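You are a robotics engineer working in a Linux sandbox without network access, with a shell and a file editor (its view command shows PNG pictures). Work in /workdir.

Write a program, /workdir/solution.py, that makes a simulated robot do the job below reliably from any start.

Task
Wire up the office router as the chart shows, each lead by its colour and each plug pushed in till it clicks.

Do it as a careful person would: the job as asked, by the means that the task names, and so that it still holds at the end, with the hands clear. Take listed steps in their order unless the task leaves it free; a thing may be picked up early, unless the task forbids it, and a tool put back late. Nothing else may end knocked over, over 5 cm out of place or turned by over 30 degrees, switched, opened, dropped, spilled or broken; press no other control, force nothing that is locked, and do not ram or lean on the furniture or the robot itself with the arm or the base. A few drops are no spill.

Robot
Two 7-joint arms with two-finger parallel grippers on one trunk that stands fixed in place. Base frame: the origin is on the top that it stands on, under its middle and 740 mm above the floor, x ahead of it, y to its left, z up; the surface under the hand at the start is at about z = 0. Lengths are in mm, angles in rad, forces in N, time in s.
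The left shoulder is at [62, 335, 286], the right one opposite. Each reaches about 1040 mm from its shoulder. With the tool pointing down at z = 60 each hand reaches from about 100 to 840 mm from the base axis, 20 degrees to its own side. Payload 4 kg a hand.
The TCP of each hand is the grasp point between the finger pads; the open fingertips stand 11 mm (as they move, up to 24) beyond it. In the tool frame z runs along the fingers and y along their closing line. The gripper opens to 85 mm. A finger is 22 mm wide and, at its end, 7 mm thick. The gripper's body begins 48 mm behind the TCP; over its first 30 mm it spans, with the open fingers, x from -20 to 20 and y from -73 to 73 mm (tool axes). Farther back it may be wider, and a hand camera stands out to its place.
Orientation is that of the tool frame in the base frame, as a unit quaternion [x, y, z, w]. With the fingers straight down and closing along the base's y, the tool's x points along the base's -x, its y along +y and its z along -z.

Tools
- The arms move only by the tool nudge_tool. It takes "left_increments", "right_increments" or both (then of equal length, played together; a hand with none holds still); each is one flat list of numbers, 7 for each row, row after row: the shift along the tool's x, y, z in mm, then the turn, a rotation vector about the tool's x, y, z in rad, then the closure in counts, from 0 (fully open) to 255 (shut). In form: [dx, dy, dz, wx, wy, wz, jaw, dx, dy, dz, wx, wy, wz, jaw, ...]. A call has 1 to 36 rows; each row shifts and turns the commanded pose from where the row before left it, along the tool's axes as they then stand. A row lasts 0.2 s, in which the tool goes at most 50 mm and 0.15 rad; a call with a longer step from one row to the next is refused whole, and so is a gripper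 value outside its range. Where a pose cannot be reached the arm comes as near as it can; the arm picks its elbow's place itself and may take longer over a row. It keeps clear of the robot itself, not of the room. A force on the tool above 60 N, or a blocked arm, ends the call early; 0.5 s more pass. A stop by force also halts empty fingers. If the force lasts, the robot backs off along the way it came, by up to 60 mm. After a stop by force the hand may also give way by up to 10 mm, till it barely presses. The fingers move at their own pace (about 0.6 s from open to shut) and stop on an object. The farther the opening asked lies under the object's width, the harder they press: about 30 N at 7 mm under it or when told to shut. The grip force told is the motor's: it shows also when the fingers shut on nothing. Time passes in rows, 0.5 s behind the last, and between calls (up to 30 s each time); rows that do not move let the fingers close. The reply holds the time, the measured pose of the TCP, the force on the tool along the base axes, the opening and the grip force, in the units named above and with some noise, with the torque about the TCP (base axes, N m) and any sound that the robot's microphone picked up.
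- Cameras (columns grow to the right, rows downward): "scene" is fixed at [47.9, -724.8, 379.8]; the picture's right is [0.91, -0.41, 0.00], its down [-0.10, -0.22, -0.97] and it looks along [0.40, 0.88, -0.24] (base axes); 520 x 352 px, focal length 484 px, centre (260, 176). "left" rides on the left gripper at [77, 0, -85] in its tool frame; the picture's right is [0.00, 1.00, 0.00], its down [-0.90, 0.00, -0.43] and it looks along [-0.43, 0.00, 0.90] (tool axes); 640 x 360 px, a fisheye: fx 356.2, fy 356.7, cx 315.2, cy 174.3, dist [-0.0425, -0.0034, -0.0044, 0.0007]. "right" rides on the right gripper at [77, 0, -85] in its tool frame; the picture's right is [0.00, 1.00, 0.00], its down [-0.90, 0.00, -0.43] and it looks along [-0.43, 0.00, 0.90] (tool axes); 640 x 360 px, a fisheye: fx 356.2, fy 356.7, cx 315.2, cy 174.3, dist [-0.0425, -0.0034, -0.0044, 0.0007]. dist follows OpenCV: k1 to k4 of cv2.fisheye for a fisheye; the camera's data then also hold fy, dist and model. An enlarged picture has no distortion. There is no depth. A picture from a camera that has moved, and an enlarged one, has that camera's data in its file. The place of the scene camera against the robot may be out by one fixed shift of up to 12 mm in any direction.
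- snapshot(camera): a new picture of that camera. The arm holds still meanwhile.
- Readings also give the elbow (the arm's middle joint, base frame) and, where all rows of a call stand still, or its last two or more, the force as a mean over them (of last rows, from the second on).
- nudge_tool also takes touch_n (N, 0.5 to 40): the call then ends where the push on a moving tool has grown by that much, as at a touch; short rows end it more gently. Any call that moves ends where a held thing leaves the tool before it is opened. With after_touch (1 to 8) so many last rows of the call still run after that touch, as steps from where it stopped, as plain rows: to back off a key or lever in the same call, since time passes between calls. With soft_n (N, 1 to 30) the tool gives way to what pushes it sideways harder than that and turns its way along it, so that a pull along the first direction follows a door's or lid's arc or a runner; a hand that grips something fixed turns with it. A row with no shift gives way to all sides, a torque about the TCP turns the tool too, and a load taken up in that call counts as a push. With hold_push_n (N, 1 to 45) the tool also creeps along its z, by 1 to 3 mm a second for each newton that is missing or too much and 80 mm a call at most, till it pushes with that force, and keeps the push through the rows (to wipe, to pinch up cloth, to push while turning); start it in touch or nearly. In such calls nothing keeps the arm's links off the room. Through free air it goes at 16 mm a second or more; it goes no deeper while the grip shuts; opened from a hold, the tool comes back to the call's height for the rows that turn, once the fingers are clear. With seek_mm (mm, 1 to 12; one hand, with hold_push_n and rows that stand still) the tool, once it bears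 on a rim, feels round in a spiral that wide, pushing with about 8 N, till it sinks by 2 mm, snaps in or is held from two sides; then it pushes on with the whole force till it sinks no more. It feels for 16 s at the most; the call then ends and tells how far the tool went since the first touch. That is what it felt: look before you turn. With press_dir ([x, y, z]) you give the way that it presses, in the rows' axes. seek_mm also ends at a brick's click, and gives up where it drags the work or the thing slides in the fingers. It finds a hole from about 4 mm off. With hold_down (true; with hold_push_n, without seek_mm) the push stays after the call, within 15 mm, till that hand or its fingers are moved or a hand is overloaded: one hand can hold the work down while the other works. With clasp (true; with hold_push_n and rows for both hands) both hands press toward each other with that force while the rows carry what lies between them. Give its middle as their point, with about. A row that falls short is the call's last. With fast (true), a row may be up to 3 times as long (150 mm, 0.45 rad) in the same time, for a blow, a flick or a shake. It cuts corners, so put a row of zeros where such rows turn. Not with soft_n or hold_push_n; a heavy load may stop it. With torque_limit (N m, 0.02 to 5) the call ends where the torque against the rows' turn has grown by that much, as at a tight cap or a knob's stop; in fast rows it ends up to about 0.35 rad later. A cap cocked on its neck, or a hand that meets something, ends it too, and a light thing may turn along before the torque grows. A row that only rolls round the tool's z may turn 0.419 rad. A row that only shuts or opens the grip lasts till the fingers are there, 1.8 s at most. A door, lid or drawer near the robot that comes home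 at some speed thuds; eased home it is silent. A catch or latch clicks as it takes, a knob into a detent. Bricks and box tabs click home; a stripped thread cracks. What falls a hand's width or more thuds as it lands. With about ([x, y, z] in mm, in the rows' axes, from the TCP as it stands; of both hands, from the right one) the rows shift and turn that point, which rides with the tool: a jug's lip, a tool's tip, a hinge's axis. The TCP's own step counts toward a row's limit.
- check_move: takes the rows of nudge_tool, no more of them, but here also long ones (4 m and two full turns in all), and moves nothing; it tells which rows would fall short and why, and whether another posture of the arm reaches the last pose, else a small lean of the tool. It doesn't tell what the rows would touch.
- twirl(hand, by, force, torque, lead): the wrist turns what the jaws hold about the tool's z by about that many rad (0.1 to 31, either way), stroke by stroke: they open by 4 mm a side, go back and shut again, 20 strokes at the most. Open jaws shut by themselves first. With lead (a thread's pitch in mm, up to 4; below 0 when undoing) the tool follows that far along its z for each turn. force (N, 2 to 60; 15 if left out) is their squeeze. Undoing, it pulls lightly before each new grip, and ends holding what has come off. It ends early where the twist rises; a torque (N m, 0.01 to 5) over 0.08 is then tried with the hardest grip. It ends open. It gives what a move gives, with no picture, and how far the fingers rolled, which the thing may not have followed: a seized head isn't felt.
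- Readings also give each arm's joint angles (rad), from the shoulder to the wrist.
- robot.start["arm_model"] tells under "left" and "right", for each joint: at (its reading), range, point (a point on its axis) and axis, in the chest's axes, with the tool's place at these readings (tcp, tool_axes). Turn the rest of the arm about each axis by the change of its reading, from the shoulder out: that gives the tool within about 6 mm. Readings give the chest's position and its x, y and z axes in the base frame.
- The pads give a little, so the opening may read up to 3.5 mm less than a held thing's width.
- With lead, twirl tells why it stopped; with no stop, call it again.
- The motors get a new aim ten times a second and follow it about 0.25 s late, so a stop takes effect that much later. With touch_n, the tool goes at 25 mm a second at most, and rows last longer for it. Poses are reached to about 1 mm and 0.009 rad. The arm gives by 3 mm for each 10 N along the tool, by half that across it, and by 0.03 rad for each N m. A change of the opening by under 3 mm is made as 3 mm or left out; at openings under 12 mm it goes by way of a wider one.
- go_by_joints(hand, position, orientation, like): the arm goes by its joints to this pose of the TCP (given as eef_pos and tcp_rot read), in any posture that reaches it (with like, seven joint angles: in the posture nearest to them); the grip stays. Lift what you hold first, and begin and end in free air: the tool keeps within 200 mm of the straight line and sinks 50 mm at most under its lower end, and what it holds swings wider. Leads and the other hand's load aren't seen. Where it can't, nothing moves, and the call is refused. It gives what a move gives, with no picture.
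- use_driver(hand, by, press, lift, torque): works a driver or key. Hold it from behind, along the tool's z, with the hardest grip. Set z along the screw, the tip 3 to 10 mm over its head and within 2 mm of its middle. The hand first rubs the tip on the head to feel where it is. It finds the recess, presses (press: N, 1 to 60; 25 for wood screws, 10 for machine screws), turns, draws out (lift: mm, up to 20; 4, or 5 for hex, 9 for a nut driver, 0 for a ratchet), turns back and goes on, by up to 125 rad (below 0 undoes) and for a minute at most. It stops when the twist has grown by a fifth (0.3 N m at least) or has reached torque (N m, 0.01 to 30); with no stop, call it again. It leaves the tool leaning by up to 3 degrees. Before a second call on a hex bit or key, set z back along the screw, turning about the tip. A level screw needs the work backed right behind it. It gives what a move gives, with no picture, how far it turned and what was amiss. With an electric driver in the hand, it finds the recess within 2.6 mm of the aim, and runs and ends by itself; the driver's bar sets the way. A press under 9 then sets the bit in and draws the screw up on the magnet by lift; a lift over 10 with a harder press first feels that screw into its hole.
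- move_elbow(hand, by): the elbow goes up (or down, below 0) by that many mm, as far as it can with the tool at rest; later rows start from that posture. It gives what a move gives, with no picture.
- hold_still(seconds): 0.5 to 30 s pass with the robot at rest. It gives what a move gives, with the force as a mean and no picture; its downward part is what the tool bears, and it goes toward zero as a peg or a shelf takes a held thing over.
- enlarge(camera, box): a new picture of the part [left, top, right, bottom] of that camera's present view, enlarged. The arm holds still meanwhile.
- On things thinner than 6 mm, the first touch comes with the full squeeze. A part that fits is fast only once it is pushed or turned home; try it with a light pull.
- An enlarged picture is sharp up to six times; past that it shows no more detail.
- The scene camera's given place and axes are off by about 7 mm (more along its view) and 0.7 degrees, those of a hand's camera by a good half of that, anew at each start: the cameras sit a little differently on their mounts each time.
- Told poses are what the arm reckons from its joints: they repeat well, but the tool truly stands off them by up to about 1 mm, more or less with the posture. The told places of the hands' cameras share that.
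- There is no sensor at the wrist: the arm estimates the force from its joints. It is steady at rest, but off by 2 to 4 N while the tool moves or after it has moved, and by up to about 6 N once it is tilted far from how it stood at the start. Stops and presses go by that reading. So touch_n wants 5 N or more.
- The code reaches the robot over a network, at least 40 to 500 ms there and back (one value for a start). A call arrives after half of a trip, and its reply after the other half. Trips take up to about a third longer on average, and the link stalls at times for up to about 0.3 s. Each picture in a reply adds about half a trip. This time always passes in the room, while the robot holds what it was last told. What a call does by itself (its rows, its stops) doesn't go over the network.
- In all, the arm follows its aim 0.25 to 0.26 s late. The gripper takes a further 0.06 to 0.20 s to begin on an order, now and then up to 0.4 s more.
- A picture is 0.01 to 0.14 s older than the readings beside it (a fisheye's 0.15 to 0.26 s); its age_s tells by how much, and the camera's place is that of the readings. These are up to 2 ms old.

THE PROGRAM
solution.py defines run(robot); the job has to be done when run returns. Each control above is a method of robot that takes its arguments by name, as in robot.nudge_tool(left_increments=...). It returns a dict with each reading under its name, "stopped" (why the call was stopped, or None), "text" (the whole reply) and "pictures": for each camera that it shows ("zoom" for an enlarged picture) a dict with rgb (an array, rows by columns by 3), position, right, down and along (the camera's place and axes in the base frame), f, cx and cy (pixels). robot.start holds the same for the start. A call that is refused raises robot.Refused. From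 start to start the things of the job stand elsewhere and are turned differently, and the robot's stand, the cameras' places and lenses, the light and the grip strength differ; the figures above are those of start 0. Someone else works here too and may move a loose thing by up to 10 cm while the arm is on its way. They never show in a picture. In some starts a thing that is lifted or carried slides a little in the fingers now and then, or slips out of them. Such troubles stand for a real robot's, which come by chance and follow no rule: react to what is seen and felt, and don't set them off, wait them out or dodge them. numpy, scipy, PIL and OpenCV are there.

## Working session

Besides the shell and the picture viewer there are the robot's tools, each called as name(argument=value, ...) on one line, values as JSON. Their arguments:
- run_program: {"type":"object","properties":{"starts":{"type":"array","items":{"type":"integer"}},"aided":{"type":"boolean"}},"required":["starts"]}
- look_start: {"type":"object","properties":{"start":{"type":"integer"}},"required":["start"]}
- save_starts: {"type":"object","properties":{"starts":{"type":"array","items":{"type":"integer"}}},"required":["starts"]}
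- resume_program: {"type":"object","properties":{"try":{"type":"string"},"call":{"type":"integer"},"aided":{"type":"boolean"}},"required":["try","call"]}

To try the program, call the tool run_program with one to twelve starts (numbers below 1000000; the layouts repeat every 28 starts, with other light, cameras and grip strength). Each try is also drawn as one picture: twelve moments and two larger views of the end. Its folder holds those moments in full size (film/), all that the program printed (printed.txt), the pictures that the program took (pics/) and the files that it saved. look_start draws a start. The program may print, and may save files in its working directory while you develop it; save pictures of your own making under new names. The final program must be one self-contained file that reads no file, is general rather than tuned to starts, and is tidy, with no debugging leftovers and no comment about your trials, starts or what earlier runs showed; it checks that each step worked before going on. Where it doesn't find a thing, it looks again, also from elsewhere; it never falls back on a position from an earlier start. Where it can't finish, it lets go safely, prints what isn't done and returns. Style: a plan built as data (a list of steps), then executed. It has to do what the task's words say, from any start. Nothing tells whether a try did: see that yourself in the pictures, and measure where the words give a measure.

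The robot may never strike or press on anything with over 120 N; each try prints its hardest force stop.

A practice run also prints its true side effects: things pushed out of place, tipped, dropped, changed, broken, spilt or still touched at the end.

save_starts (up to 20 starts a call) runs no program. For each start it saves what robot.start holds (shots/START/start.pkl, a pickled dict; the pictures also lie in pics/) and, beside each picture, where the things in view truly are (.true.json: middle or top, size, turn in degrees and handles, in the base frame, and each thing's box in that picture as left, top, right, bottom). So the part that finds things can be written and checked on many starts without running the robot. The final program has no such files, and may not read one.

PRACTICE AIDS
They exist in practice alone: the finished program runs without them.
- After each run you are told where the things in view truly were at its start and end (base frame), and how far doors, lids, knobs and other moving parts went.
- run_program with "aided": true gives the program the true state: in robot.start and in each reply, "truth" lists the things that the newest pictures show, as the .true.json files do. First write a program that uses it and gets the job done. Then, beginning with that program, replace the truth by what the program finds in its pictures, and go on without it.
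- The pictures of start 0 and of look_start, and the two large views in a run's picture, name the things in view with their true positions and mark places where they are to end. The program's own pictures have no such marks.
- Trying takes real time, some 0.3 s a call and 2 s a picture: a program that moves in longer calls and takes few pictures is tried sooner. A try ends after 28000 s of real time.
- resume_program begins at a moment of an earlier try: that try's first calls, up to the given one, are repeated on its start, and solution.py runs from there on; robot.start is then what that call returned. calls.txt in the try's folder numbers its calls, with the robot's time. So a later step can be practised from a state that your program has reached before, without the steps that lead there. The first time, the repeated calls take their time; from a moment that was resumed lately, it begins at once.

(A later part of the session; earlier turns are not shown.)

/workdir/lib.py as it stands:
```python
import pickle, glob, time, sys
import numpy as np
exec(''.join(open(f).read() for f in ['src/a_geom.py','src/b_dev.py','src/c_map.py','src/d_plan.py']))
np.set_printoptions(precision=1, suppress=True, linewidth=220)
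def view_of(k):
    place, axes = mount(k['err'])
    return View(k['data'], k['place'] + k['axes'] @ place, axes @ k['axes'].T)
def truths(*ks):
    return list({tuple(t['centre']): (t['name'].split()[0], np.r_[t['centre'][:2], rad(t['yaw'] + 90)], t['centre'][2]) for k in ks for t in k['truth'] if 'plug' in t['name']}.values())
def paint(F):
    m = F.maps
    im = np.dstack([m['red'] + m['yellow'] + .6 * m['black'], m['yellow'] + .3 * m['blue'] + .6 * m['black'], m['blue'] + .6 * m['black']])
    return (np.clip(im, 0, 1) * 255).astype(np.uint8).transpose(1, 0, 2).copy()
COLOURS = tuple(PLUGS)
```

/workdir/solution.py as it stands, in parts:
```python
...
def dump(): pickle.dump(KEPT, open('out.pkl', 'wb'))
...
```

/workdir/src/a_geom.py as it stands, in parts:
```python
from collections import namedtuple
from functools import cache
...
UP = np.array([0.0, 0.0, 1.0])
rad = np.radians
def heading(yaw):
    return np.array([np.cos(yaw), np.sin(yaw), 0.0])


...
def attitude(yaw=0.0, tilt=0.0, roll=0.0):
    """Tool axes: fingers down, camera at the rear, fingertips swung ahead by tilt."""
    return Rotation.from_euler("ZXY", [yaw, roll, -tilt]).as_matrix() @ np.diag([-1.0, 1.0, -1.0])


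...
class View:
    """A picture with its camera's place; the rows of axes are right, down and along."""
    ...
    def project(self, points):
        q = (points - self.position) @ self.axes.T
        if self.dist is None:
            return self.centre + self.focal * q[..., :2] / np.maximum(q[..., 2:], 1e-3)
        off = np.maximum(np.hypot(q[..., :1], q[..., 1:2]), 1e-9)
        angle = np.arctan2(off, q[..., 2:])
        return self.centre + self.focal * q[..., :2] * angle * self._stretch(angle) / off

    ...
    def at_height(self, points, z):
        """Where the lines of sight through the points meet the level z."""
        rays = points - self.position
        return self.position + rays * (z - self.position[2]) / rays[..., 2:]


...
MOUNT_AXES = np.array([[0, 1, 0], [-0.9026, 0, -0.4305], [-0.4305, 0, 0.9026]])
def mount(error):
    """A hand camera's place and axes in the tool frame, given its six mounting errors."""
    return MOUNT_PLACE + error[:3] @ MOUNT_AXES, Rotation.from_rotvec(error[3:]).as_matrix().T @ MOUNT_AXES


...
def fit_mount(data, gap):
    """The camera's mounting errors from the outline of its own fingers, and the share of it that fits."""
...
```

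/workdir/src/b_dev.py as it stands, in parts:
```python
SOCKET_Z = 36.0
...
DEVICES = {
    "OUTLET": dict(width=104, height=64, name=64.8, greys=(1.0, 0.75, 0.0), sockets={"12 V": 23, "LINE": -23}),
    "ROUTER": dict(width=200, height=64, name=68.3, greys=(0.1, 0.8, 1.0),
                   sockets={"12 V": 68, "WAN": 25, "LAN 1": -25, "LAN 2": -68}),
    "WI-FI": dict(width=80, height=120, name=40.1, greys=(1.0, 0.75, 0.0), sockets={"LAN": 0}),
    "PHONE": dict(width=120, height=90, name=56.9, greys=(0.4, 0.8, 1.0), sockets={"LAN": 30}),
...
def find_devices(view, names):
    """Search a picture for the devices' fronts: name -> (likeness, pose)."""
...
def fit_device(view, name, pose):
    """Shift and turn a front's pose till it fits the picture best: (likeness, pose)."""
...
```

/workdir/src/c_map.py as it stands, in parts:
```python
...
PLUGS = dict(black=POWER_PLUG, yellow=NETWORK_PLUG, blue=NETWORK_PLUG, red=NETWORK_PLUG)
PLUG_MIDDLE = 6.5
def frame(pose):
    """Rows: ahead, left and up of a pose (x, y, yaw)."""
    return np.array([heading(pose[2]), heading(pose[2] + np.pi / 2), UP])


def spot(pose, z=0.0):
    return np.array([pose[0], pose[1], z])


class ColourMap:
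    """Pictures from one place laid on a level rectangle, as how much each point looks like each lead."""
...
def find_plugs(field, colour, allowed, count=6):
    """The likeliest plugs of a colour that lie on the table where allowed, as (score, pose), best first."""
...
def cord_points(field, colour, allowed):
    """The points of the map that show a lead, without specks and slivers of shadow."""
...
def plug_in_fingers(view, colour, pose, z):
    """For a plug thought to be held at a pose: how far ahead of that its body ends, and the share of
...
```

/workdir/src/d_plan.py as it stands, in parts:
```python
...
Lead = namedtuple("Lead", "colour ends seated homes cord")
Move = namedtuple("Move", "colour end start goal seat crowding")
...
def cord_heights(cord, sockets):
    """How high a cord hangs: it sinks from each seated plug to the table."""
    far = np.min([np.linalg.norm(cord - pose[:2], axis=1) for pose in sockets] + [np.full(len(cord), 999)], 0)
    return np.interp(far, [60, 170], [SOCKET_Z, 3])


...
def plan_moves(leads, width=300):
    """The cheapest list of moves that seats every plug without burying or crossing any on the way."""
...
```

```bash
cd /workdir && git init -q 2>/dev/null; mkdir -p old && mv src/c_hand.py src/z_dbg.py old/ && cat > src/e_hand.py <<'EOF'
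SHOULDER = np.array([62.0, 335.0, 286.0])
WRIST_BEHIND = 310.0
TIPS_BEYOND = 24.0
TRAVEL_Z = 150.0


class Setback(Exception):
    """A step did not work; what to do next is planned from a new look."""


class Hand:
    """One arm: keeps the pose it was last told to take, and its camera's true mount."""

    def __init__(self, robot, side):
        self.robot, self.side, self.sign = robot, side, 1 if side == "left" else -1
        self.jaw, self.mount_error, self.fronts = 0, np.zeros(6), {}
        self._read(robot.start)
        self.aim, self.aim_axes = self.place, self.axes

    def _read(self, reply):
        self.place = np.array(reply[self.side + "_eef_pos"], float)
        self.axes = Rotation.from_quat(reply[self.side + "_tcp_rot"]).as_matrix()
        self.force = np.array(reply.get(self.side + "_mean force", reply[self.side + "_wrist_force"]), float)
        self.gap = reply[self.side + "_finger_gap"]
        self.clicked = any(word in str(reply.get("heard")) for word in ("snap", "click"))

    def _rows(self, stations, step, turn):
        """Straight runs through the stations (place, axes), as rows of increments."""
        rows, place, axes = [], self.aim, self.aim_axes
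        for goal, goal_axes in stations:
            spin = Rotation.from_matrix(axes.T @ goal_axes).as_rotvec()
            n = max(1, int(np.ceil(max(np.linalg.norm(goal - place) / step, np.linalg.norm(spin) / turn))))
            for i in range(n):
                now = axes @ Rotation.from_rotvec(spin * i / n).as_matrix()
                rows.append([*(now.T @ (goal - place) / n), *(spin / n), self.jaw])
            place, axes = goal, goal_axes
        return rows

    def _increments(self, rows):
        return {self.side + "_increments": [float(value) for row in rows for value in row]}

    def reaches(self, stations):
        return "fall short" not in self.robot.check_move(**self._increments(self._rows(stations, 100, 0.5)))["text"]

    def move(self, place=None, axes=None, opening=None, step=40.0, turn=0.12, rest=0, **options):
        """Go straight to a pose; False if the arm was stopped or fell short."""
        place = self.aim if place is None else np.array(place, float)
        axes = self.aim_axes if axes is None else axes
        if opening is not None:
            self.jaw = int(round(255 * (1 - opening / 85.0)))
        rows = self._rows([(place, axes)], step, turn) + [[0] * 6 + [self.jaw]] * rest
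        for first in range(0, len(rows), 36):
            reply = self.robot.nudge_tool(**self._increments(rows[first:first + 36]), **options)
            self._read(reply)
            if reply["stopped"] or "out of reach" in reply["text"]:
                self.aim = self.place
                if not np.allclose(axes, self.aim_axes) or not reply["stopped"]:
                    self.aim_axes = self.axes
                return False
        self.aim, self.aim_axes = place, axes
        return True

    def go(self, *pose, **options):
        if not self.move(*pose, **options):
            raise Setback(f"the {self.side} hand did not get where it was sent")

    def rise(self):
        if self.aim[2] < TRAVEL_Z - 1:
            self.move(spot(self.aim, TRAVEL_Z))

    def settle(self, across, tolerance=0.35):
        """Trim the arm's own error along the given directions."""
        goal = self.aim
        for _ in range(4):
            error = across.T @ across @ (goal - self.place)
            if np.linalg.norm(error) < tolerance:
                break
            self.aim = goal - 0.8 * error
            self.move(goal)

    def _view(self, data):
        place, axes = mount(self.mount_error)
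        return View(data, self.place + self.axes @ place, axes @ self.axes.T)

    def look(self, box=None):
        """A picture with the camera's true place; the tool's axes come finer from it than from the readings."""
        if box is None:
            data = self.robot.snapshot(camera=self.side)["pictures"][self.side]
        else:
            data = self.robot.enlarge(camera=self.side, box=[int(value) for value in box])["pictures"]["zoom"]
        self.axes = np.array([data["right"], data["down"], data["along"]]).T @ MOUNT_AXES
        return self._view(data)

    def look_at(self, point, size):
        """An enlarged picture of the square of that many pixels round a point."""
        view = self._view(self.robot.start["pictures"][self.side])
        u, v = np.clip(view.project(np.asarray(point, float)), size / 2, np.array(view.rgb.shape[1::-1]) - size / 2)
        return self.look([u - size / 2, v - size / 2, u + size / 2, v + size / 2])

    def strain(self, place, axes):
        """How far a pose lies outside the arm's easy range: by the wrist's distance, and by its last joint."""
        wrist = place - WRIST_BEHIND * axes[:, 2] - SHOULDER * [1, self.sign, 1]
        span = np.linalg.norm(wrist)
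        twist = self.sign * (np.arctan2(wrist[1], wrist[0]) - np.arctan2(-axes[0, 1], axes[1, 1]))
        return max(262 - span, span - 690, 0) / 10 + max(twist + 0.15, 0) / 0.15


def gripper_outline(opening):
    """Points on the outside of the fingers and of the gripper's body, in the tool frame."""
    back = np.arange(0, 130, 6.0)
    thick = np.interp(back, [30, 38, 55, 60, 96, 102], [11, 16, 17, 23, 23, 41])
    wide = np.interp(back, [12, 18, 45, 55, 100], [*(opening / 2 + np.array([9, 16, 28, 34])), 68])
    return np.vstack([np.c_[x * thick, y * wide, TIPS_BEYOND - back] for x in (1, -1) for y in np.linspace(-1, 1, 7)])


def intrusion(place, axes, opening, fronts):
    """How deep the gripper would come into the devices, with a little room to spare."""
    points, deepest = place + gripper_outline(opening) @ axes.T, 0
    for name, front in fronts.items():
        ahead, left, up = frame(front) @ (points - spot(front)).T
        inside = np.minimum.reduce([ahead, DEVICES[name]["width"] / 2 - np.abs(left), DEVICES[name]["height"] - up])
        deepest = max(deepest, inside.max() + 1.5)
    return deepest
EOF
cat > src/f_job.py <<'EOF'
CHART = {
    "black": (("OUTLET", "12 V"), ("ROUTER", "12 V")),
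    "yellow": (("OUTLET", "LINE"), ("ROUTER", "WAN")),
    "blue": (("ROUTER", "LAN 1"), ("WI-FI", "LAN")),
    "red": (("ROUTER", "LAN 2"), ("PHONE", "LAN")),
}
GRIP_BEHIND = 3.5
OPENING = 22.0
CARRY_Z = 60.0
STANDOFF = 45.0
LOOKOUTS = [(357, 0, 410), (340, 170, 330), (340, -170, 330), (290, 0, 430)]
PECKS = [(0, 0), (0, 1.8), (0, -1.8), (1.8, 0), (-1.8, 0), (0, 3.6), (0, -3.6)]
Grasp = namedtuple("Grasp", "hand tilt turn opening")


def holding(pose, z, tilt):
    """The pose of the TCP that holds a plug whose middle is at a pose and height."""
    axes = attitude(pose[2], tilt)
    tips = spot(pose, z - 4.2 + 9 * abs(np.sin(tilt))) - GRIP_BEHIND * heading(pose[2])
    return tips - TIPS_BEYOND * axes[:, 2], axes


def shifted(pose, ahead=0.0, left=0.0, turn=0.0):
    return pose + [ahead, left, turn] @ frame(pose)


class Job:
    """What is known of the desk, and the steps that change it."""

    def __init__(self, robot):
        self.hands = [Hand(robot, "left"), Hand(robot, "right")]
        self.active, self.parked = self.hands[0], set()
        self.fronts, self.seated, self.setbacks = {}, {}, Counter()

    def park(self, hand):
        if hand not in self.parked:
            hand.rise()
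            hand.go([400, hand.sign * 520, 440], attitude(hand.sign * rad(50)))
            self.parked.add(hand)

    def use(self, hand):
        for other in self.hands:
            if other is not hand:
                self.park(other)
        self.parked.discard(hand)
        self.active = hand
        hand.rise()

    def calibrate(self, hand):
        """Find how the hand's camera sits on its mount, with the open fingers before the bare table."""
        self.use(hand)
        fits = []
        for x, y in (270, 80), (290, 180), (250, -20):
            hand.go([x, hand.sign * y, 200], attitude(0, rad(-25)), opening=85, rest=1)
            fits.append(fit_mount(hand.look([140, 0, 500, 360]).data, hand.gap))
            if fits[-1][1] > 0.72:
                break
        hand.mount_error = max(fits, key=lambda fit: fit[1])[0]

    def find_fronts(self, hand):
        """Go along the row of devices till each has been recognised by its print."""
        self.use(hand)
        found = {}
        for x, y in (380, 180), (380, -150), (380, 20), (330, 100), (330, -100), (420, 240), (420, -240):
            hand.move([x, hand.sign * y, TRAVEL_Z], attitude(0, rad(15)), rest=2)
            for name, (score, pose) in find_devices(hand.look(), DEVICES).items():
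                if score > found.get(name, (0.62,))[0]:
                    found[name] = score, pose
            if len(found) == len(DEVICES):
                self.fronts = {name: pose for name, (_, pose) in found.items()}
                return
        raise Setback("not found: " + ", ".join(name for name in DEVICES if name not in found))

    def measure_fronts(self, hand):
        """Each hand measures the fronts for itself, from straight ahead, so that its own errors cancel."""
        self.use(hand)
        for name, front in sorted(self.fronts.items(), key=lambda item: hand.sign * item[1][1]):
            poses = [(spot(shifted(front, -60, left), 120), attitude(front[2], rad(13))) for left in range(-100, 101, 25)]
            place, axes = min(poses, key=lambda pose: hand.strain(*pose) + abs(pose[0][1] - front[1]) / 100)
            hand.move(place, axes, rest=2)
            view = hand.look_at(spot(front, SOCKET_Z), min(360, 140 + 1.1 * DEVICES[name]["width"]))
            score, pose = fit_device(view, name, front)
            hand.fronts[name] = pose if score > 0.62 else front

    def home(self, colour, end, hand=None):
        """The pose of a plug that sits in its socket; a lead's end 0 takes the socket on the left."""
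        fronts = hand.fronts if hand else self.fronts
        sockets = sorted(CHART[colour], key=lambda socket: -self.fronts[socket[0]][1])
        name, label = sockets[end]
        return shifted(fronts[name], -PLUGS[colour].front, DEVICES[name]["sockets"][label])

    def survey(self):
        """The leads as they lie. While a plug is missing, look again from elsewhere."""
        hand = self.active
        self.use(hand)
        face = min(front[0] for front in self.fronts.values())
        sides = [front[1] for front in self.fronts.values()]
        middle, width = (min(sides) + max(sides)) / 2, int(np.ptp(sides)) + 340
        seen = {colour: ([], None) for colour in CHART}
        for n, place in enumerate(LOOKOUTS):
            hand.move(place, attitude(0, rad(-18)), opening=85, rest=2)
            views = [hand.look(box) for box in ([40, 0, 340, 300], [300, 0, 600, 300])]
            field = ColourMap(views, (face - 150, middle, 0), 10, (330, width), 1)
            table = field.points[..., 0] < face - 6
            for colour, (plugs, cord) in seen.items():
                for score, pose in find_plugs(field, colour, table):
                    lies = shifted(pose, 14)[0] < face - 2
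                    if lies and score > (0.55 if n < 2 else 0.46) and all(np.hypot(*(pose - p)[:2]) > 15 for p in plugs):
                        plugs.append(pose)
                seen[colour] = plugs, self.cord(field, colour, table) if cord is None else cord
            if all(len(plugs) >= len(self.loose(colour)) for colour, (plugs, _) in seen.items()):
                break
        return [self.lead(colour, plugs[:2], cord) for colour, (plugs, cord) in seen.items()]

    def loose(self, colour):
        return [end for end in (0, 1) if (colour, end) not in self.seated]

    def cord(self, field, colour, table):
        """A lead's points on the table's plan; where it hangs from a socket, the picture shows it displaced."""
        points = cord_points(field, colour, table)
        sockets = [self.home(colour, end) for end in (0, 1) if (colour, end) in self.seated]
        return field.eye.at_height(points, cord_heights(points[:, :2], sockets)[:, None])[:, :2]

    def lead(self, colour, plugs, cord):
        """Give each plug on the table its socket. More of them than expected means that one came out."""
        for end in (0, 1):
            if len(plugs) > len(self.loose(colour)) and (colour, end) in self.seated:
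                self.attempt(self.press, colour, end)
        homes = [self.home(colour, end) for end in (0, 1)]
        ends, loose = list(homes), self.loose(colour)
        plugs = sorted(plugs[:len(loose)], key=lambda pose: -pose[1])
        if len(plugs) < len(loose):
            loose = [min(loose, key=lambda end: abs(homes[end][1] - pose[1])) for pose in plugs]
        for end, pose in zip(loose, plugs):
            ends[end] = pose
        return Lead(colour, ends, [end not in loose for end in (0, 1)], homes, cord)

    def path(self, move, grasp):
        """The hand's poses: over the plug, at it, lifted, before the goal and at the goal."""
        start = shifted(move.start, turn=grasp.turn)
        face = min(front[0] for front in self.fronts.values())
        drawn_back = np.r_[min(start[0], face - 55), start[1:]]
        before = shifted(move.goal, -STANDOFF) if move.seat else move.goal
        stations = [(start, 130), (start, PLUG_MIDDLE), (drawn_back, CARRY_Z), (before, CARRY_Z),
                    (move.goal, SOCKET_Z if move.seat else PLUG_MIDDLE)]
        return [holding(pose, z, grasp.tilt) for pose, z in stations]

    def awkwardness(self, move, grasp):
        path = self.path(move, grasp)
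        return (max(grasp.hand.strain(*pose) for pose in path)
                + sum(intrusion(*path[i], grasp.opening, self.fronts) for i in (1, 4))
                + abs(grasp.tilt - 0.05) + 3 * abs(grasp.turn) + 0.1 * (grasp.hand is not self.active))

    def choose_grasp(self, move):
        """The easiest hand and lean for a move. Where none suits both ends, the plug is set down on the way."""
        grasps = [Grasp(hand, rad(tilt), -np.sign(move.start[2]) * rad(turn), OPENING + 0.45 * turn)
                  for hand in self.hands for tilt in (0, 13, 24, -12) for turn in (0, 20, 35)]
        halts = [move._replace(goal=shifted(move.goal * share + move.start * (1 - share), 0) * [0, 1, 0]
                               + [move.goal[0] - 50 * move.seat, 0, move.goal[2]], seat=False) for share in (1, 0.5)]
        ranked = sorted(((self.awkwardness(way, grasp) + 3 * (way is not move), way, grasp)
                         for way in [move] + halts for grasp in grasps), key=lambda item: item[0])
        for _, way, grasp in ranked[:10]:
            self.use(grasp.hand)
            if grasp.hand.reaches(self.path(way, grasp)):
                return way, grasp
        raise Setback(f"a {move.colour} plug is out of reach")

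    def carry_out(self, move):
        """Take a plug from the table to its socket, or to a better place on the table."""
        move, grasp = self.choose_grasp(move)
        hand = grasp.hand
        hand.go(*self.path(move, grasp)[0], opening=grasp.opening, rest=2)
        field = ColourMap([hand.look_at(spot(move.start, PLUG_MIDDLE), 170)], move.start, 10, (90, 90), 3)
        found = find_plugs(field, move.colour, np.linalg.norm(field.points - field.middle, axis=2) < 15, 2)
        if not found or found[0][0] < 0.45 or np.abs((found[0][1] - move.start) / [8, 8, 0.3]).max() > 1:
            raise Setback(f"the {move.colour} plug is not where it was seen")
        move = move._replace(start=found[0][1], goal=self.home(move.colour, move.end, hand) if move.seat else move.goal)
        _, (place, axes), lifted, before, _ = self.path(move, grasp)
        hand.go(place + 45 * UP, axes)
        hand.move(place, step=5, touch_n=8)
        too_high = hand.place[2] - place[2]
        if too_high > 7:
            raise Setback(f"the fingers met something over the {move.colour} plug")
        hand.move(opening=0)
        ahead, bare = self.inspect(hand, move.colour, grasp.tilt, too_high)
        if abs(ahead) > 6 or bare < 0.7:
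            raise Setback(f"the fingers hold more than the {move.colour} plug, or hold it askew")
        hand.go(place + [0.4 * (lifted[0][0] - place[0]), 0, 12], step=10)
        hand.go(lifted[0] + too_high * UP, step=15)
        hand.go(before[0] + too_high * UP, before[1], step=20, turn=0.08)
        if move.seat:
            self.insert(hand, move, grasp.tilt, too_high, ahead)
        else:
            self.let_go(hand)

    def inspect(self, hand, colour, tilt, too_high):
        """How far the held plug sits ahead of its intended place in the fingers, and how bare its top is."""
        if abs(hand.gap - PLUGS[colour].width) > 2.2:
            raise Setback(f"the fingers do not hold the {colour} plug")
        yaw = np.arctan2(-hand.aim_axes[0, 1], hand.aim_axes[1, 1])
        middle = hand.place - holding([0, 0, yaw], 0, tilt)[0] - too_high * UP
        return plug_in_fingers(hand.look_at(middle, 180), colour, np.r_[middle[:2], yaw], middle[2])

    def insert(self, hand, move, tilt, too_high, ahead):
        """Feel for the socket with light pecks, then push till the plug clicks."""
        colour, (forward, left, _) = move.colour, frame(move.goal)
        place, axes = holding(shifted(move.goal, -ahead), SOCKET_Z + too_high, tilt)
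        nose = PLUGS[colour].nose
        hand.go(place - STANDOFF * forward, axes, step=15, rest=1)
        if abs(self.inspect(hand, colour, tilt, too_high)[0] - ahead) > 2.2:
            raise Setback(f"the {colour} plug slid in the fingers")
        for aside, above in PECKS:
            home = place + aside * left + above * UP
            hand.go(home - (nose + 4) * forward, step=15)
            hand.go(home - (nose + 2.5) * forward)
            hand.settle(np.array([left, UP]))
            free = hand.force
            hand.move(home, step=3, touch_n=10)
            if hand.clicked or (home - hand.place) @ forward < (nose + 6.4) / 2:
                if not self.push(hand, forward, free, home):
                    raise Setback(f"the {colour} plug did not click")
                self.seated[colour, move.end] = hand, hand.place + ahead * forward, axes
                return self.release(hand, forward)
            hand.move(hand.place - 4 * forward)
        raise Setback(f"the {colour} plug did not find its socket")

    def push(self, hand, forward, free, home, most=31):
        """Push on in small steps, giving way sideways, till the click; then take the load off."""
        while not hand.clicked and (free - hand.force) @ forward < most and (hand.aim - home) @ forward < 25:
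            aside = hand.force - free - (hand.force - free) @ forward * forward
            if not hand.move(hand.aim + 3.5 * forward + np.clip(aside * [0.25, 0.25, 0.15], -1, 1)):
                break
        clicked = hand.clicked
        hand.move(hand.place)
        return clicked

    def release(self, hand, forward):
        hand.move(opening=OPENING)
        hand.move(hand.aim + 50 * UP - 8 * forward, step=20)

    def let_go(self, hand):
        """Lay whatever the fingers hold on the table, clear of the devices, and open them."""
        if hand.jaw == 255 and hand.gap > 3:
            tips = hand.aim + TIPS_BEYOND * hand.aim_axes[:, 2]
            if tips[2] > 12:
                limit = min(front[0] for front in self.fronts.values()) - 62
                if tips[0] > limit + 2:
                    hand.move(hand.aim - [tips[0] - limit, 0, 0], step=8)
                hand.move(hand.aim - (tips[2] - 6) * UP, step=5, touch_n=6)
        if hand.jaw == 255:
            hand.move(opening=OPENING)
        hand.move(hand.aim + 30 * UP, step=15)

    def press(self, colour, end):
        """Take a seated plug again and press on it; one that is not there counts as loose again."""
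        hand, place, axes = record = self.seated.pop((colour, end))
        forward = heading(self.home(colour, end, hand)[2])
        place = place - 2 * forward
        self.use(hand)
        hand.go(spot(place, TRAVEL_Z), axes, opening=OPENING)
        hand.go(place + 25 * UP)
        hand.go(place, step=5, touch_n=7)
        hand.settle(np.eye(3))
        hand.move(opening=0)
        if abs(hand.gap - PLUGS[colour].width) > 2.2:
            raise Setback(f"a {colour} plug has come out")
        self.push(hand, forward, hand.force, place, most=22)
        self.seated[colour, end] = record
        self.release(hand, forward)

    def attempt(self, step, *arguments):
        """Run a step; after a setback, leave the hand empty and clear."""
        try:
            step(*arguments)
            return True
        except Setback as setback:
            print(f"Setback: {setback}.")
            self.let_go(self.active)
            return False

    def wire(self):
        """Plan the moves from a look, make the first and look again, till no plug is left on the table."""
        for _ in range(36):
            moves = plan_moves(self.survey())
            if not moves:
                return
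            self.attempt(self.carry_out, moves[0])
            if len(self.seated) == 2 * len(CHART):
                self.press_all()

    def press_all(self):
        for colour, end in sorted(self.seated, key=lambda plug: self.seated[plug][0] is not self.active):
            self.attempt(self.press, colour, end)


def run(robot):
    job = Job(robot)
    left, right = job.hands
    plan = [
        (job.calibrate, left),
        (job.find_fronts, left),
        (job.measure_fronts, left),
        (job.calibrate, right),
        (job.measure_fronts, right),
        (job.wire,),
    ]
    for step, *arguments in plan:
        if not job.attempt(step, *arguments):
            break
    job.active.rise()
    for colour in CHART:
        if job.loose(colour):
            print(f"Not done: {len(job.loose(colour))} of the {colour} lead's plugs.")
EOF
sed -i 's/^from collections import namedtuple$/from collections import Counter, namedtuple/' src/a_geom.py
cat > src/z_dbg.py <<'EOF'

# ---- development recorder ----
import pickle, traceback
np.set_printoptions(precision=1, suppress=True, linewidth=220)
LOG, KEPT, STACK = [], [], ['']
def log(*a): LOG.append('  ' * (len(STACK) - 1) + ' '.join(str(x) for x in a))
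def brief(x):
    if isinstance(x, Hand): return x.side
    if isinstance(x, Move): return 'Move(%s%d %s->%s %s %.2f)' % (x.colour, x.end, x.start * [1, 1, 57.3], x.goal[:2], 'SEAT' if x.seat else 'stage', x.crowding)
    if isinstance(x, Grasp): return 'Grasp(%s t%d r%d)' % (x.hand.side, round(np.degrees(x.tilt)), round(np.degrees(x.turn)))
    if isinstance(x, Lead): return '%s %s' % (x.colour[:3], ' '.join('in' if s else str(e * [1, 1, 57.3]) for e, s in zip(x.ends, x.seated)))
    if isinstance(x, (list, tuple)): return '[' + ', '.join(brief(y) for y in x) + ']'
    if isinstance(x, float): return '%.2f' % x
    return str(x)
def traced(owner, name, args=True):
    f = owner[name] if isinstance(owner, dict) else getattr(owner, name)
    def g(*a, **k):
        log('>' + name, brief(a[1:]) if args else ''); STACK.append(name)
        try: r = f(*a, **k)
        except Setback as e: log('!!', e); raise
        finally: STACK.pop()
        if r is not None: log('=' + name, brief(r))
        return r
    if isinstance(owner, dict): owner[name] = g
    else: setattr(owner, name, g)
for n in [n for n in vars(Job) if n in 'calibrate find_fronts measure_fronts survey choose_grasp carry_out inspect insert push let_go press park pick drag unplug right_up'.split()]: traced(Job, n)
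traced(globals(), 'plan_moves', False)
_look = Hand.look
def look(self, box=None):
    v = _look(self, box)
    d = dict(v.data); d['rgb'] = cv2.imencode('.png', d['rgb'])[1]
    KEPT.append(dict(tag=STACK[-1], side=self.side, data=d, place=self.place, axes=self.axes, err=self.mount_error, gap=self.gap, truth=self.robot.truth))
    T = [t for t in self.robot.truth or [] if 'plug' in t['name'] and (STACK[-1] == 'survey' or np.linalg.norm((t['centre'] - self.place)[:2]) < 30)]
    log('pic', len(KEPT) - 1, 'T:' if T else '', ' '.join('%s(%d,%d,%d,%d,%d)' % (t['name'][:3], *t['centre'], t['yaw'] + 90, t['tilt']) for t in T))
    return v
Hand.look = look
class Recorder:
    def __init__(self, robot): self.r, self.start, self.Refused, self.truth, self.n = robot, robot.start, robot.Refused, None, 0
    def __getattr__(self, name):
        def call(**k):
            r = getattr(self.r, name)(**k); self.n += 1
            if r['pictures']: self.truth = r.get('truth')
            s = k.get('hand') or ('left' if 'left_increments' in k else 'right')
            if name == 'check_move':
                if 'fall short' in r['text']: log('#%d check' % self.n, r['text'][:200])
            elif s + '_eef_pos' in r:
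                log('#%d %.0fs' % (self.n, r['time']), s[0], np.array(r[s + '_eef_pos']), 'F', np.array(r[s + '_wrist_force']), 'g', r[s + '_finger_gap'], r.get('heard') or '', (r['stopped'] or '')[:110],
                    [l[:200] for l in r['text'].split('\n') if 'out of reach' in l] or '', 'J', np.array(r[s + '_joint angles']))
            return r
        return call
_run = run
def run(robot):
    try: _run(Recorder(robot))
    except Exception: print(traceback.format_exc())
    finally:
        pickle.dump(KEPT, open('out.pkl', 'wb')); open('log.txt', 'w').write('\n'.join(LOG))
EOF
cat > mk.sh <<'EOF'
#!/bin/sh
# mk.sh [final]
cd /workdir
F="src/a_geom.py src/b_dev.py src/c_map.py src/d_plan.py src/e_hand.py src/f_job.py"
: > solution.py
for f in $F; do [ -s solution.py ] && printf '\n\n' >> solution.py; cat $f >> solution.py; done
[ "$1" = final ] || cat src/z_dbg.py >> solution.py
python3 -c "import solution"
EOF
chmod +x mk.sh; ./mk.sh
cat >> lib.py <<'EOF'
def load(d):
    K = pickle.load(open(d + '/out.pkl', 'rb'))
    for k in K:
        if k['data']['rgb'].ndim < 3: k['data']['rgb'] = cv2.imdecode(k['data']['rgb'], 1)
    return K
EOF
```

```text
(no output)
```

run_program(starts=[0,7], aided=true)

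```text
start 0: the program ran to its end; ended at 480 s after 428 calls; force stops 0; side effects: none; picture: runs/011_start0/film.png
truly, at the start (base frame, mm): black lead middle [265.0, 150.0, 3.0]; black plug middle [392.0, 164.0, 7.0], turned -110.0 degrees; black plug middle [356.0, 61.0, 7.0], turned -110.0 degrees; yellow lead middle [220.0, 257.0, 4.0]; yellow plug middle [337.0, 315.0, 7.0], turned -87.0 degrees; yellow plug middle [339.0, 204.0, 7.0], turned -90.0 degrees; blue lead middle [256.0, -74.0, 3.0]; blue plug middle [389.0, -48.0, 7.0], turned -97.0 degrees; blue plug middle [354.0, -145.0, 7.0], turned -103.0 degrees; red lead middle [283.0, -37.0, 4.0]; red plug middle [405.0, 2.0, 7.0], turned -96.0 degrees; red plug middle [393.0, -107.0, 7.0], turned -98.0 degrees; chart middle [659.0, 102.0, 170.0], turned -85.0 degrees
truly, at the end (base frame, mm): black lead middle [321.0, 203.0, 17.0]; black plug middle [431.0, 293.0, 36.0], turned -90.0 degrees; black plug middle [431.0, 138.0, 36.0], turned -90.0 degrees; yellow lead middle [320.0, 181.0, 19.0]; yellow plug middle [433.0, 247.0, 36.0], turned -90.0 degrees; yellow plug middle [433.0, 95.0, 36.0], turned -90.0 degrees; blue lead middle [321.0, -38.0, 17.0]; blue plug middle [433.0, 45.0, 36.0], turned -90.0 degrees; blue plug middle [433.0, -120.0, 36.0], turned -90.0 degrees; red lead middle [330.0, -118.0, 20.0]; red plug middle [433.0, 2.0, 36.0], turned -90.0 degrees; red plug middle [433.0, -240.0, 36.0], turned -90.0 degrees; chart middle [659.0, 102.0, 170.0], turned -85.0 degrees
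Traceback (most recent call last):
  File "solution.py", line 939, in run
    try: _run(Recorder(robot))
         ~~~~^^^^^^^^^^^^^^^^^
  File "solution.py", line 881, in run
    if not job.attempt(step, *arguments):
           ~~~~~~~~~~~^^^^^^^^^^^^^^^^^^
  File "solution.py", line 847, in attempt
    step(*arguments)
    ~~~~^^^^^^^^^^^^
  File "solution.py", line 857, in wire
    moves = plan_moves(self.survey())
  File "solution.py", line 905, in g
    try: r = f(*a, **k)
             ~^^^^^^^^^
  File "solution.py", line 429, in plan_moves
    at = states[:, actions[:, 0]]
         ~~~~~~^^^^^^^^^^^^^^^^^^
IndexError: arrays used as indices must be of integer (or boolean) type

start 7: the program ran to its end; ended at 531 s after 451 calls; force stops 0; side effects: none; picture: runs/011_start7/film.png
truly, at the start (base frame, mm): black lead middle [276.0, 43.0, 3.0]; black plug middle [396.0, 56.0, 7.0], turned -105.0 degrees; black plug middle [385.0, 2.0, 7.0], turned -91.0 degrees; yellow lead middle [292.0, 172.0, 3.0]; yellow plug middle [385.0, 263.0, 7.0], turned -71.0 degrees; yellow plug middle [420.0, 159.0, 7.0], turned -73.0 degrees; blue lead middle [265.0, -326.0, 3.0]; blue plug middle [371.0, -252.0, 7.0], turned -80.0 degrees; blue plug middle [390.0, -360.0, 7.0], turned -80.0 degrees; red lead middle [289.0, -81.0, 3.0]; red plug middle [412.0, -39.0, 7.0], turned -96.0 degrees; red plug middle [399.0, -148.0, 7.0], turned -96.0 degrees; chart middle [663.0, 22.0, 170.0], turned -90.0 degrees; volume knob middle [395.0, -556.0, 8.0], turned 0.0 degrees; divide keycap middle [338.0, -556.0, 6.0], turned -81.0 degrees; three keycap middle [286.0, -556.0, 6.0], turned -79.0 degrees
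truly, at the end (base frame, mm): black lead middle [321.0, 152.0, 16.0]; black plug middle [431.0, 243.0, 35.0], turned -90.0 degrees; black plug middle [431.0, 88.0, 36.0], turned -90.0 degrees; yellow lead middle [320.0, 131.0, 18.0]; yellow plug middle [433.0, 197.0, 36.0], turned -90.0 degrees; yellow plug middle [433.0, 45.0, 36.0], turned -90.0 degrees; blue lead middle [320.0, -89.0, 17.0]; blue plug middle [433.0, -5.0, 36.0], turned -90.0 degrees; blue plug middle [433.0, -170.0, 36.0], turned -90.0 degrees; red lead middle [330.0, -169.0, 17.0]; red plug middle [433.0, -48.0, 36.0], turned -90.0 degrees; red plug middle [433.0, -290.0, 36.0], turned -90.0 degrees; chart middle [663.0, 22.0, 170.0], turned -90.0 degrees
Traceback (most recent call last):
  File "solution.py", line 939, in run
    try: _run(Recorder(robot))
         ~~~~^^^^^^^^^^^^^^^^^
  File "solution.py", line 881, in run
    if not job.attempt(step, *arguments):
           ~~~~~~~~~~~^^^^^^^^^^^^^^^^^^
  File "solution.py", line 847, in attempt
    step(*arguments)
    ~~~~^^^^^^^^^^^^
  File "solution.py", line 857, in wire
    moves = plan_moves(self.survey())
  File "solution.py", line 905, in g
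    try: r = f(*a, **k)
             ~^^^^^^^^^
  File "solution.py", line 429, in plan_moves
    at = states[:, actions[:, 0]]
         ~~~~~~^^^^^^^^^^^^^^^^^^
IndexError: arrays used as indices must be of integer (or boolean) type
```

```bash
cd /workdir && ls && cat mk.sh && wc -l src/*.py && cat src/a_geom.py src/b_dev.py
```

```text
Z7.pkl
ba.py
base.py
cal.py
exp1.py
exp2.py
geo.py
lib.py
mk.sh
mont.py
old
pics
runs
sheet.py
shots
solution.py
src
start0
t1.py
t2.py
t3.py
t4.py
t5.py
t6.py
t7.py
t8.py
t9.py
v
xs.pkl
#!/bin/sh
# mk.sh [final]
cd /workdir
F="src/a_geom.py src/b_dev.py src/c_map.py src/d_plan.py src/e_hand.py src/f_job.py"
: > solution.py
for f in $F; do [ -s solution.py ] && printf '\n\n' >> solution.py; cat $f >> solution.py; done
[ "$1" = final ] || cat src/z_dbg.py >> solution.py
python3 -c "import solution"
  128 src/a_geom.py
   94 src/b_dev.py
  124 src/c_map.py
   94 src/d_plan.py
  123 src/e_hand.py
  313 src/f_job.py
   56 src/z_dbg.py
  932 total
from collections import Counter, namedtuple
from functools import cache

import cv2
import numpy as np
from scipy.optimize import least_squares, minimize
from scipy.spatial.transform import Rotation

UP = np.array([0.0, 0.0, 1.0])
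rad = np.radians


def heading(yaw):
    return np.array([np.cos(yaw), np.sin(yaw), 0.0])


def wrap(angle):
    return (angle + np.pi) % (2 * np.pi) - np.pi


def attitude(yaw=0.0, tilt=0.0, roll=0.0):
    """Tool axes: fingers down, camera at the rear, fingertips swung ahead by tilt."""
    return Rotation.from_euler("ZXY", [yaw, roll, -tilt]).as_matrix() @ np.diag([-1.0, 1.0, -1.0])


def sample(image, uv):
    """Bilinear values of a float image at the points uv (..., 2)."""
    flat = np.asarray(uv, np.float32).reshape(-1, 2)
    grid = np.resize(flat, (-(-len(flat) // 1024), 1024, 2))
    got = cv2.remap(image, grid, None, cv2.INTER_LINEAR, borderMode=cv2.BORDER_REPLICATE)
    return got.reshape(-1, *image.shape[2:])[:len(flat)].reshape(*uv.shape[:-1], *image.shape[2:])


def blur(image, sigma):
    return cv2.GaussianBlur(image, (0, 0), sigma)


class View:
    """A picture with its camera's place; the rows of axes are right, down and along."""

    def __init__(self, data, position, axes):
        self.data, self.position, self.axes = data, np.asarray(position, float), np.asarray(axes, float)
        self.rgb = data["rgb"].astype(np.float32)
        self.focal = np.array([data["f"], data.get("fy", data["f"])])
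        self.centre = np.array([data["cx"], data["cy"]]) - 0.5
        self.dist = data.get("dist")

    def _stretch(self, angle):
        a = angle * angle
        return 1 + a * (self.dist[0] + a * (self.dist[1] + a * (self.dist[2] + a * self.dist[3])))

    def project(self, points):
        q = (points - self.position) @ self.axes.T
        if self.dist is None:
            return self.centre + self.focal * q[..., :2] / np.maximum(q[..., 2:], 1e-3)
        off = np.maximum(np.hypot(q[..., :1], q[..., 1:2]), 1e-9)
        angle = np.arctan2(off, q[..., 2:])
        return self.centre + self.focal * q[..., :2] * angle * self._stretch(angle) / off

    def sees(self, points, margin=2):
        uv = self.project(points)
        return ((uv > margin) & (uv < np.array(self.rgb.shape[1::-1]) - 1 - margin)).all(-1)

    def at_height(self, points, z):
        """Where the lines of sight through the points meet the level z."""
        rays = points - self.position
        return self.position + rays * (z - self.position[2]) / rays[..., 2:]


MOUNT_PLACE = np.array([76.8, 0.0, -84.5])
MOUNT_AXES = np.array([[0, 1, 0], [-0.9026, 0, -0.4305], [-0.4305, 0, 0.9026]])


def mount(error):
    """A hand camera's place and axes in the tool frame, given its six mounting errors."""
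    return MOUNT_PLACE + error[:3] @ MOUNT_AXES, Rotation.from_rotvec(error[3:]).as_matrix().T @ MOUNT_AXES


def edge_points(image, uv, normals, reach):
    """The steepest rise of the image along each normal, and how steep it is."""
    steps = np.linspace(-reach, reach, 41)
    line = uv[:, None] + steps[:, None] * normals[:, None]
    rise = sample(image, line + normals[:, None]) - sample(image, line - normals[:, None])
    peak = rise.max(1)
    weight = np.clip(rise - 0.5 * peak[:, None], 0, None) + 1e-9
    return uv + normals * ((weight * steps).sum(1) / weight.sum(1))[:, None], peak


def pad_outline(gap):
    """Points on the open finger pads' outline in the tool frame, its direction and its outer side."""
    g, tip = gap / 2, 11.3
    edges = [([-11, g, tip - 6], [-11, g, tip - 35], [0, -1, 0], 24),
             ([-6, g, tip], [6, g, tip], [0, -1, 0], 12),
             ([10.07, g + 1, tip - 2.1], [10.07, g + 6, tip - 2.1], [0, 0, 1], 12),
             ([11, g + 8, tip - 4], [11, g + 8, tip - 9], [0, 1, 0], 6)]
    rows = [np.array([point, np.subtract(b, a), out]) * [1, side, 1]
            for side in (1, -1) for a, b, out, n in edges for point in np.linspace(a, b, n)]
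    return np.moveaxis(np.array(rows), 1, 0)


def fit_mount(data, gap):
    """The camera's mounting errors from the outline of its own fingers, and the share of it that fits."""
    points, along, outward = pad_outline(gap)
    view = View(data, *mount(np.zeros(6)))
    uv = view.project(points)
    normals = (view.project(points + 0.01 * along) - uv)[:, ::-1] * [1, -1]
    normals *= np.sign(((view.project(points + 0.1 * outward) - uv) * normals).sum(1))[:, None]
    normals /= np.linalg.norm(normals, axis=1)[:, None]
    grey = view.rgb.mean(2)
    soft = np.log(blur(grey, 1.5) + 15)
    shifts = np.mgrid[-13:13.1:0.8, -13:13.1:0.8, -22:22.1:2].reshape(3, -1).T
    tried = view.project(points[::2] - (shifts @ MOUNT_AXES)[:, None])
    contrast = sample(soft, tried + 3 * normals[::2]) - sample(soft, tried - 3 * normals[::2])
    error = np.r_[shifts[np.clip(contrast, -0.3, 0.5).mean(1).argmax()], 0, 0, 0]

    def outline(e):
        view.position, view.axes = mount(e)
        return view.project(points)

    for reach in (5, 3, 3):
        found, strength = edge_points(blur(grey, 0.6), outline(error), normals, reach)
        good = (strength > 6) & view.sees(points)

        def misfit(e):
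            return np.r_[((outline(e) - found) * normals).sum(1)[good] / 0.4, e / [5, 5, 8, 0.005, 0.005, 0.005]]

        error = least_squares(misfit, error, loss="cauchy", x_scale=[1, 1, 1, 0.01, 0.01, 0.01]).x
    return error, (np.abs(misfit(error)[:-6]) < 1.5).sum() / len(points)
SOCKET_Z = 36.0
LABEL_WIDTH = {"12 V": 24.8, "LINE": 27.5, "WAN": 28.8, "LAN": 24.5, "LAN 1": 33.9, "LAN 2": 33.9}
# Each device's front: its width and height, the width of its printed name, the grey levels of
# face, socket rim and print, and how far each socket lies to the left of the middle.
DEVICES = {
    "OUTLET": dict(width=104, height=64, name=64.8, greys=(1.0, 0.75, 0.0), sockets={"12 V": 23, "LINE": -23}),
    "ROUTER": dict(width=200, height=64, name=68.3, greys=(0.1, 0.8, 1.0),
                   sockets={"12 V": 68, "WAN": 25, "LAN 1": -25, "LAN 2": -68}),
    "WI-FI": dict(width=80, height=120, name=40.1, greys=(1.0, 0.75, 0.0), sockets={"LAN": 0}),
    "PHONE": dict(width=120, height=90, name=56.9, greys=(0.4, 0.8, 1.0), sockets={"LAN": 30}),
}
FRONT_TOP, FRONT_BOTTOM = 60, 5


def lettering(text, width, height):
    """Bold capitals that fill a box of that many pixels."""
    glyphs = []
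    for letter in text:
        canvas = np.zeros((140, 140), np.uint8)
        cv2.putText(canvas, letter, (20, 110), cv2.FONT_HERSHEY_SIMPLEX, 4, 255, 19)
        x, _, w, _ = cv2.boundingRect(canvas)
        w = 12 if letter == " " else w
        wide = {"I": 20, "-": 36, "1": 66, "2": 66, "L": 70, "E": 76, "F": 70, "T": 80, "P": 78, "W": 130, " ": 24}
        glyphs += [cv2.resize(canvas[12:116, x:x + w], (wide.get(letter, 90), 104)), np.zeros((104, 11), np.uint8)]
    word = np.hstack(glyphs[:-1]).astype(np.float32) / 255
    return cv2.resize(word, (round(width), round(height)), interpolation=cv2.INTER_AREA)


def draw_front(name, scale):
    """What a device's front looks like from ahead, in pixels of 1 / scale mm."""
    device, fine = DEVICES[name], 8
    face, rim, ink = device["greys"]
    half = device["width"] // 2 - 4
    left, up = np.meshgrid(half - (np.arange(2 * half * fine) + 0.5) / fine,
                           FRONT_TOP - (np.arange((FRONT_TOP - FRONT_BOTTOM) * fine) + 0.5) / fine)
    image = np.full(left.shape, face, np.float32)
    words = [(name, 0, 14.4, device["name"], 11.5)]
    for label, at in device["sockets"].items():
        words.append((label, at, 51.8, LABEL_WIDTH[label], 8.6))
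        dy, dz = np.abs(left - at), np.abs(up - SOCKET_Z)
        outside = np.hypot(dy, dz) - 3.3 if label == "12 V" else np.maximum(dy - 6.4, dz - 4.5)
        image[outside < 0.65] = rim
        image[outside < 0] = 0
    for text, at, z, width, height in words:
        word = lettering(text, width * fine, height * fine)
        row, col = round((FRONT_TOP - z - height / 2) * fine), round((half - at - width / 2) * fine)
        image[row:row + word.shape[0], col:col + word.shape[1]] += word * (ink - face)
    return cv2.resize(image, None, fx=scale / fine, fy=scale / fine, interpolation=cv2.INTER_AREA)


def front_grid(pose, shape, scale):
    """The base-frame points of a front's pixels; pose is x, y and yaw of its middle."""
    rows, cols = np.indices(shape)
    left, z = (shape[1] / 2 - cols - 0.5) / scale, FRONT_TOP - (rows + 0.5) / scale
    return np.array([pose[0], pose[1], 0]) + left[..., None] * heading(pose[2] + np.pi / 2) + z[..., None] * UP


def detail(image, scale):
    return blur(image, 0.5 * scale) - blur(image, 4.0 * scale)


def likeness(a, b):
    a, b = a - a.mean(), b - b.mean()
    return float((a * b).sum() / np.sqrt((a * a).sum() * (b * b).sum() + 1e-9))


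def find_devices(view, names):
    """Search a picture for the devices' fronts: name -> (likeness, pose)."""
    grey, slack, reach = view.rgb.mean(2), 8, 330
    templates = {name: blur(detail(draw_front(name, 1), 1), 0.8) for name in names}
    best = {}
    for yaw in rad([0, -8, 8]):
        for x in np.arange(view.position[0] + 80, view.position[0] + 270, 10):
            grid = front_grid((x, view.position[1], yaw), (FRONT_TOP - FRONT_BOTTOM + 2 * slack, 2 * reach), 1) + slack * UP
            strip = blur(detail(sample(grey, view.project(grid)), 1), 0.5)
            for name, template in templates.items():
                _, score, _, (col, row) = cv2.minMaxLoc(cv2.matchTemplate(strip, template, cv2.TM_CCOEFF_NORMED))
                if score > best.get(name, (0,))[0]:
                    h, w = template.shape
                    middle = grid[row:row + h, col:col + w].mean((0, 1))
                    best[name] = score, np.r_[view.at_height(middle, (FRONT_TOP + FRONT_BOTTOM) / 2)[:2], yaw]
    return {name: fit_device(view, name, pose) for name, (_, pose) in best.items()}


def fit_device(view, name, pose):
    """Shift and turn a front's pose till it fits the picture best: (likeness, pose)."""
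    grey, template = view.rgb.mean(2), detail(draw_front(name, 2), 2)

    def unlike(p):
        return -likeness(detail(sample(grey, view.project(front_grid(p, template.shape, 2))), 2), template)

    fit = minimize(unlike, pose, method="Nelder-Mead",
                   options=dict(initial_simplex=pose + np.diag([1, 1, 0.05, 0])[:, :3], xatol=0.02, fatol=1e-4))
    return -fit.fun, fit.x
```

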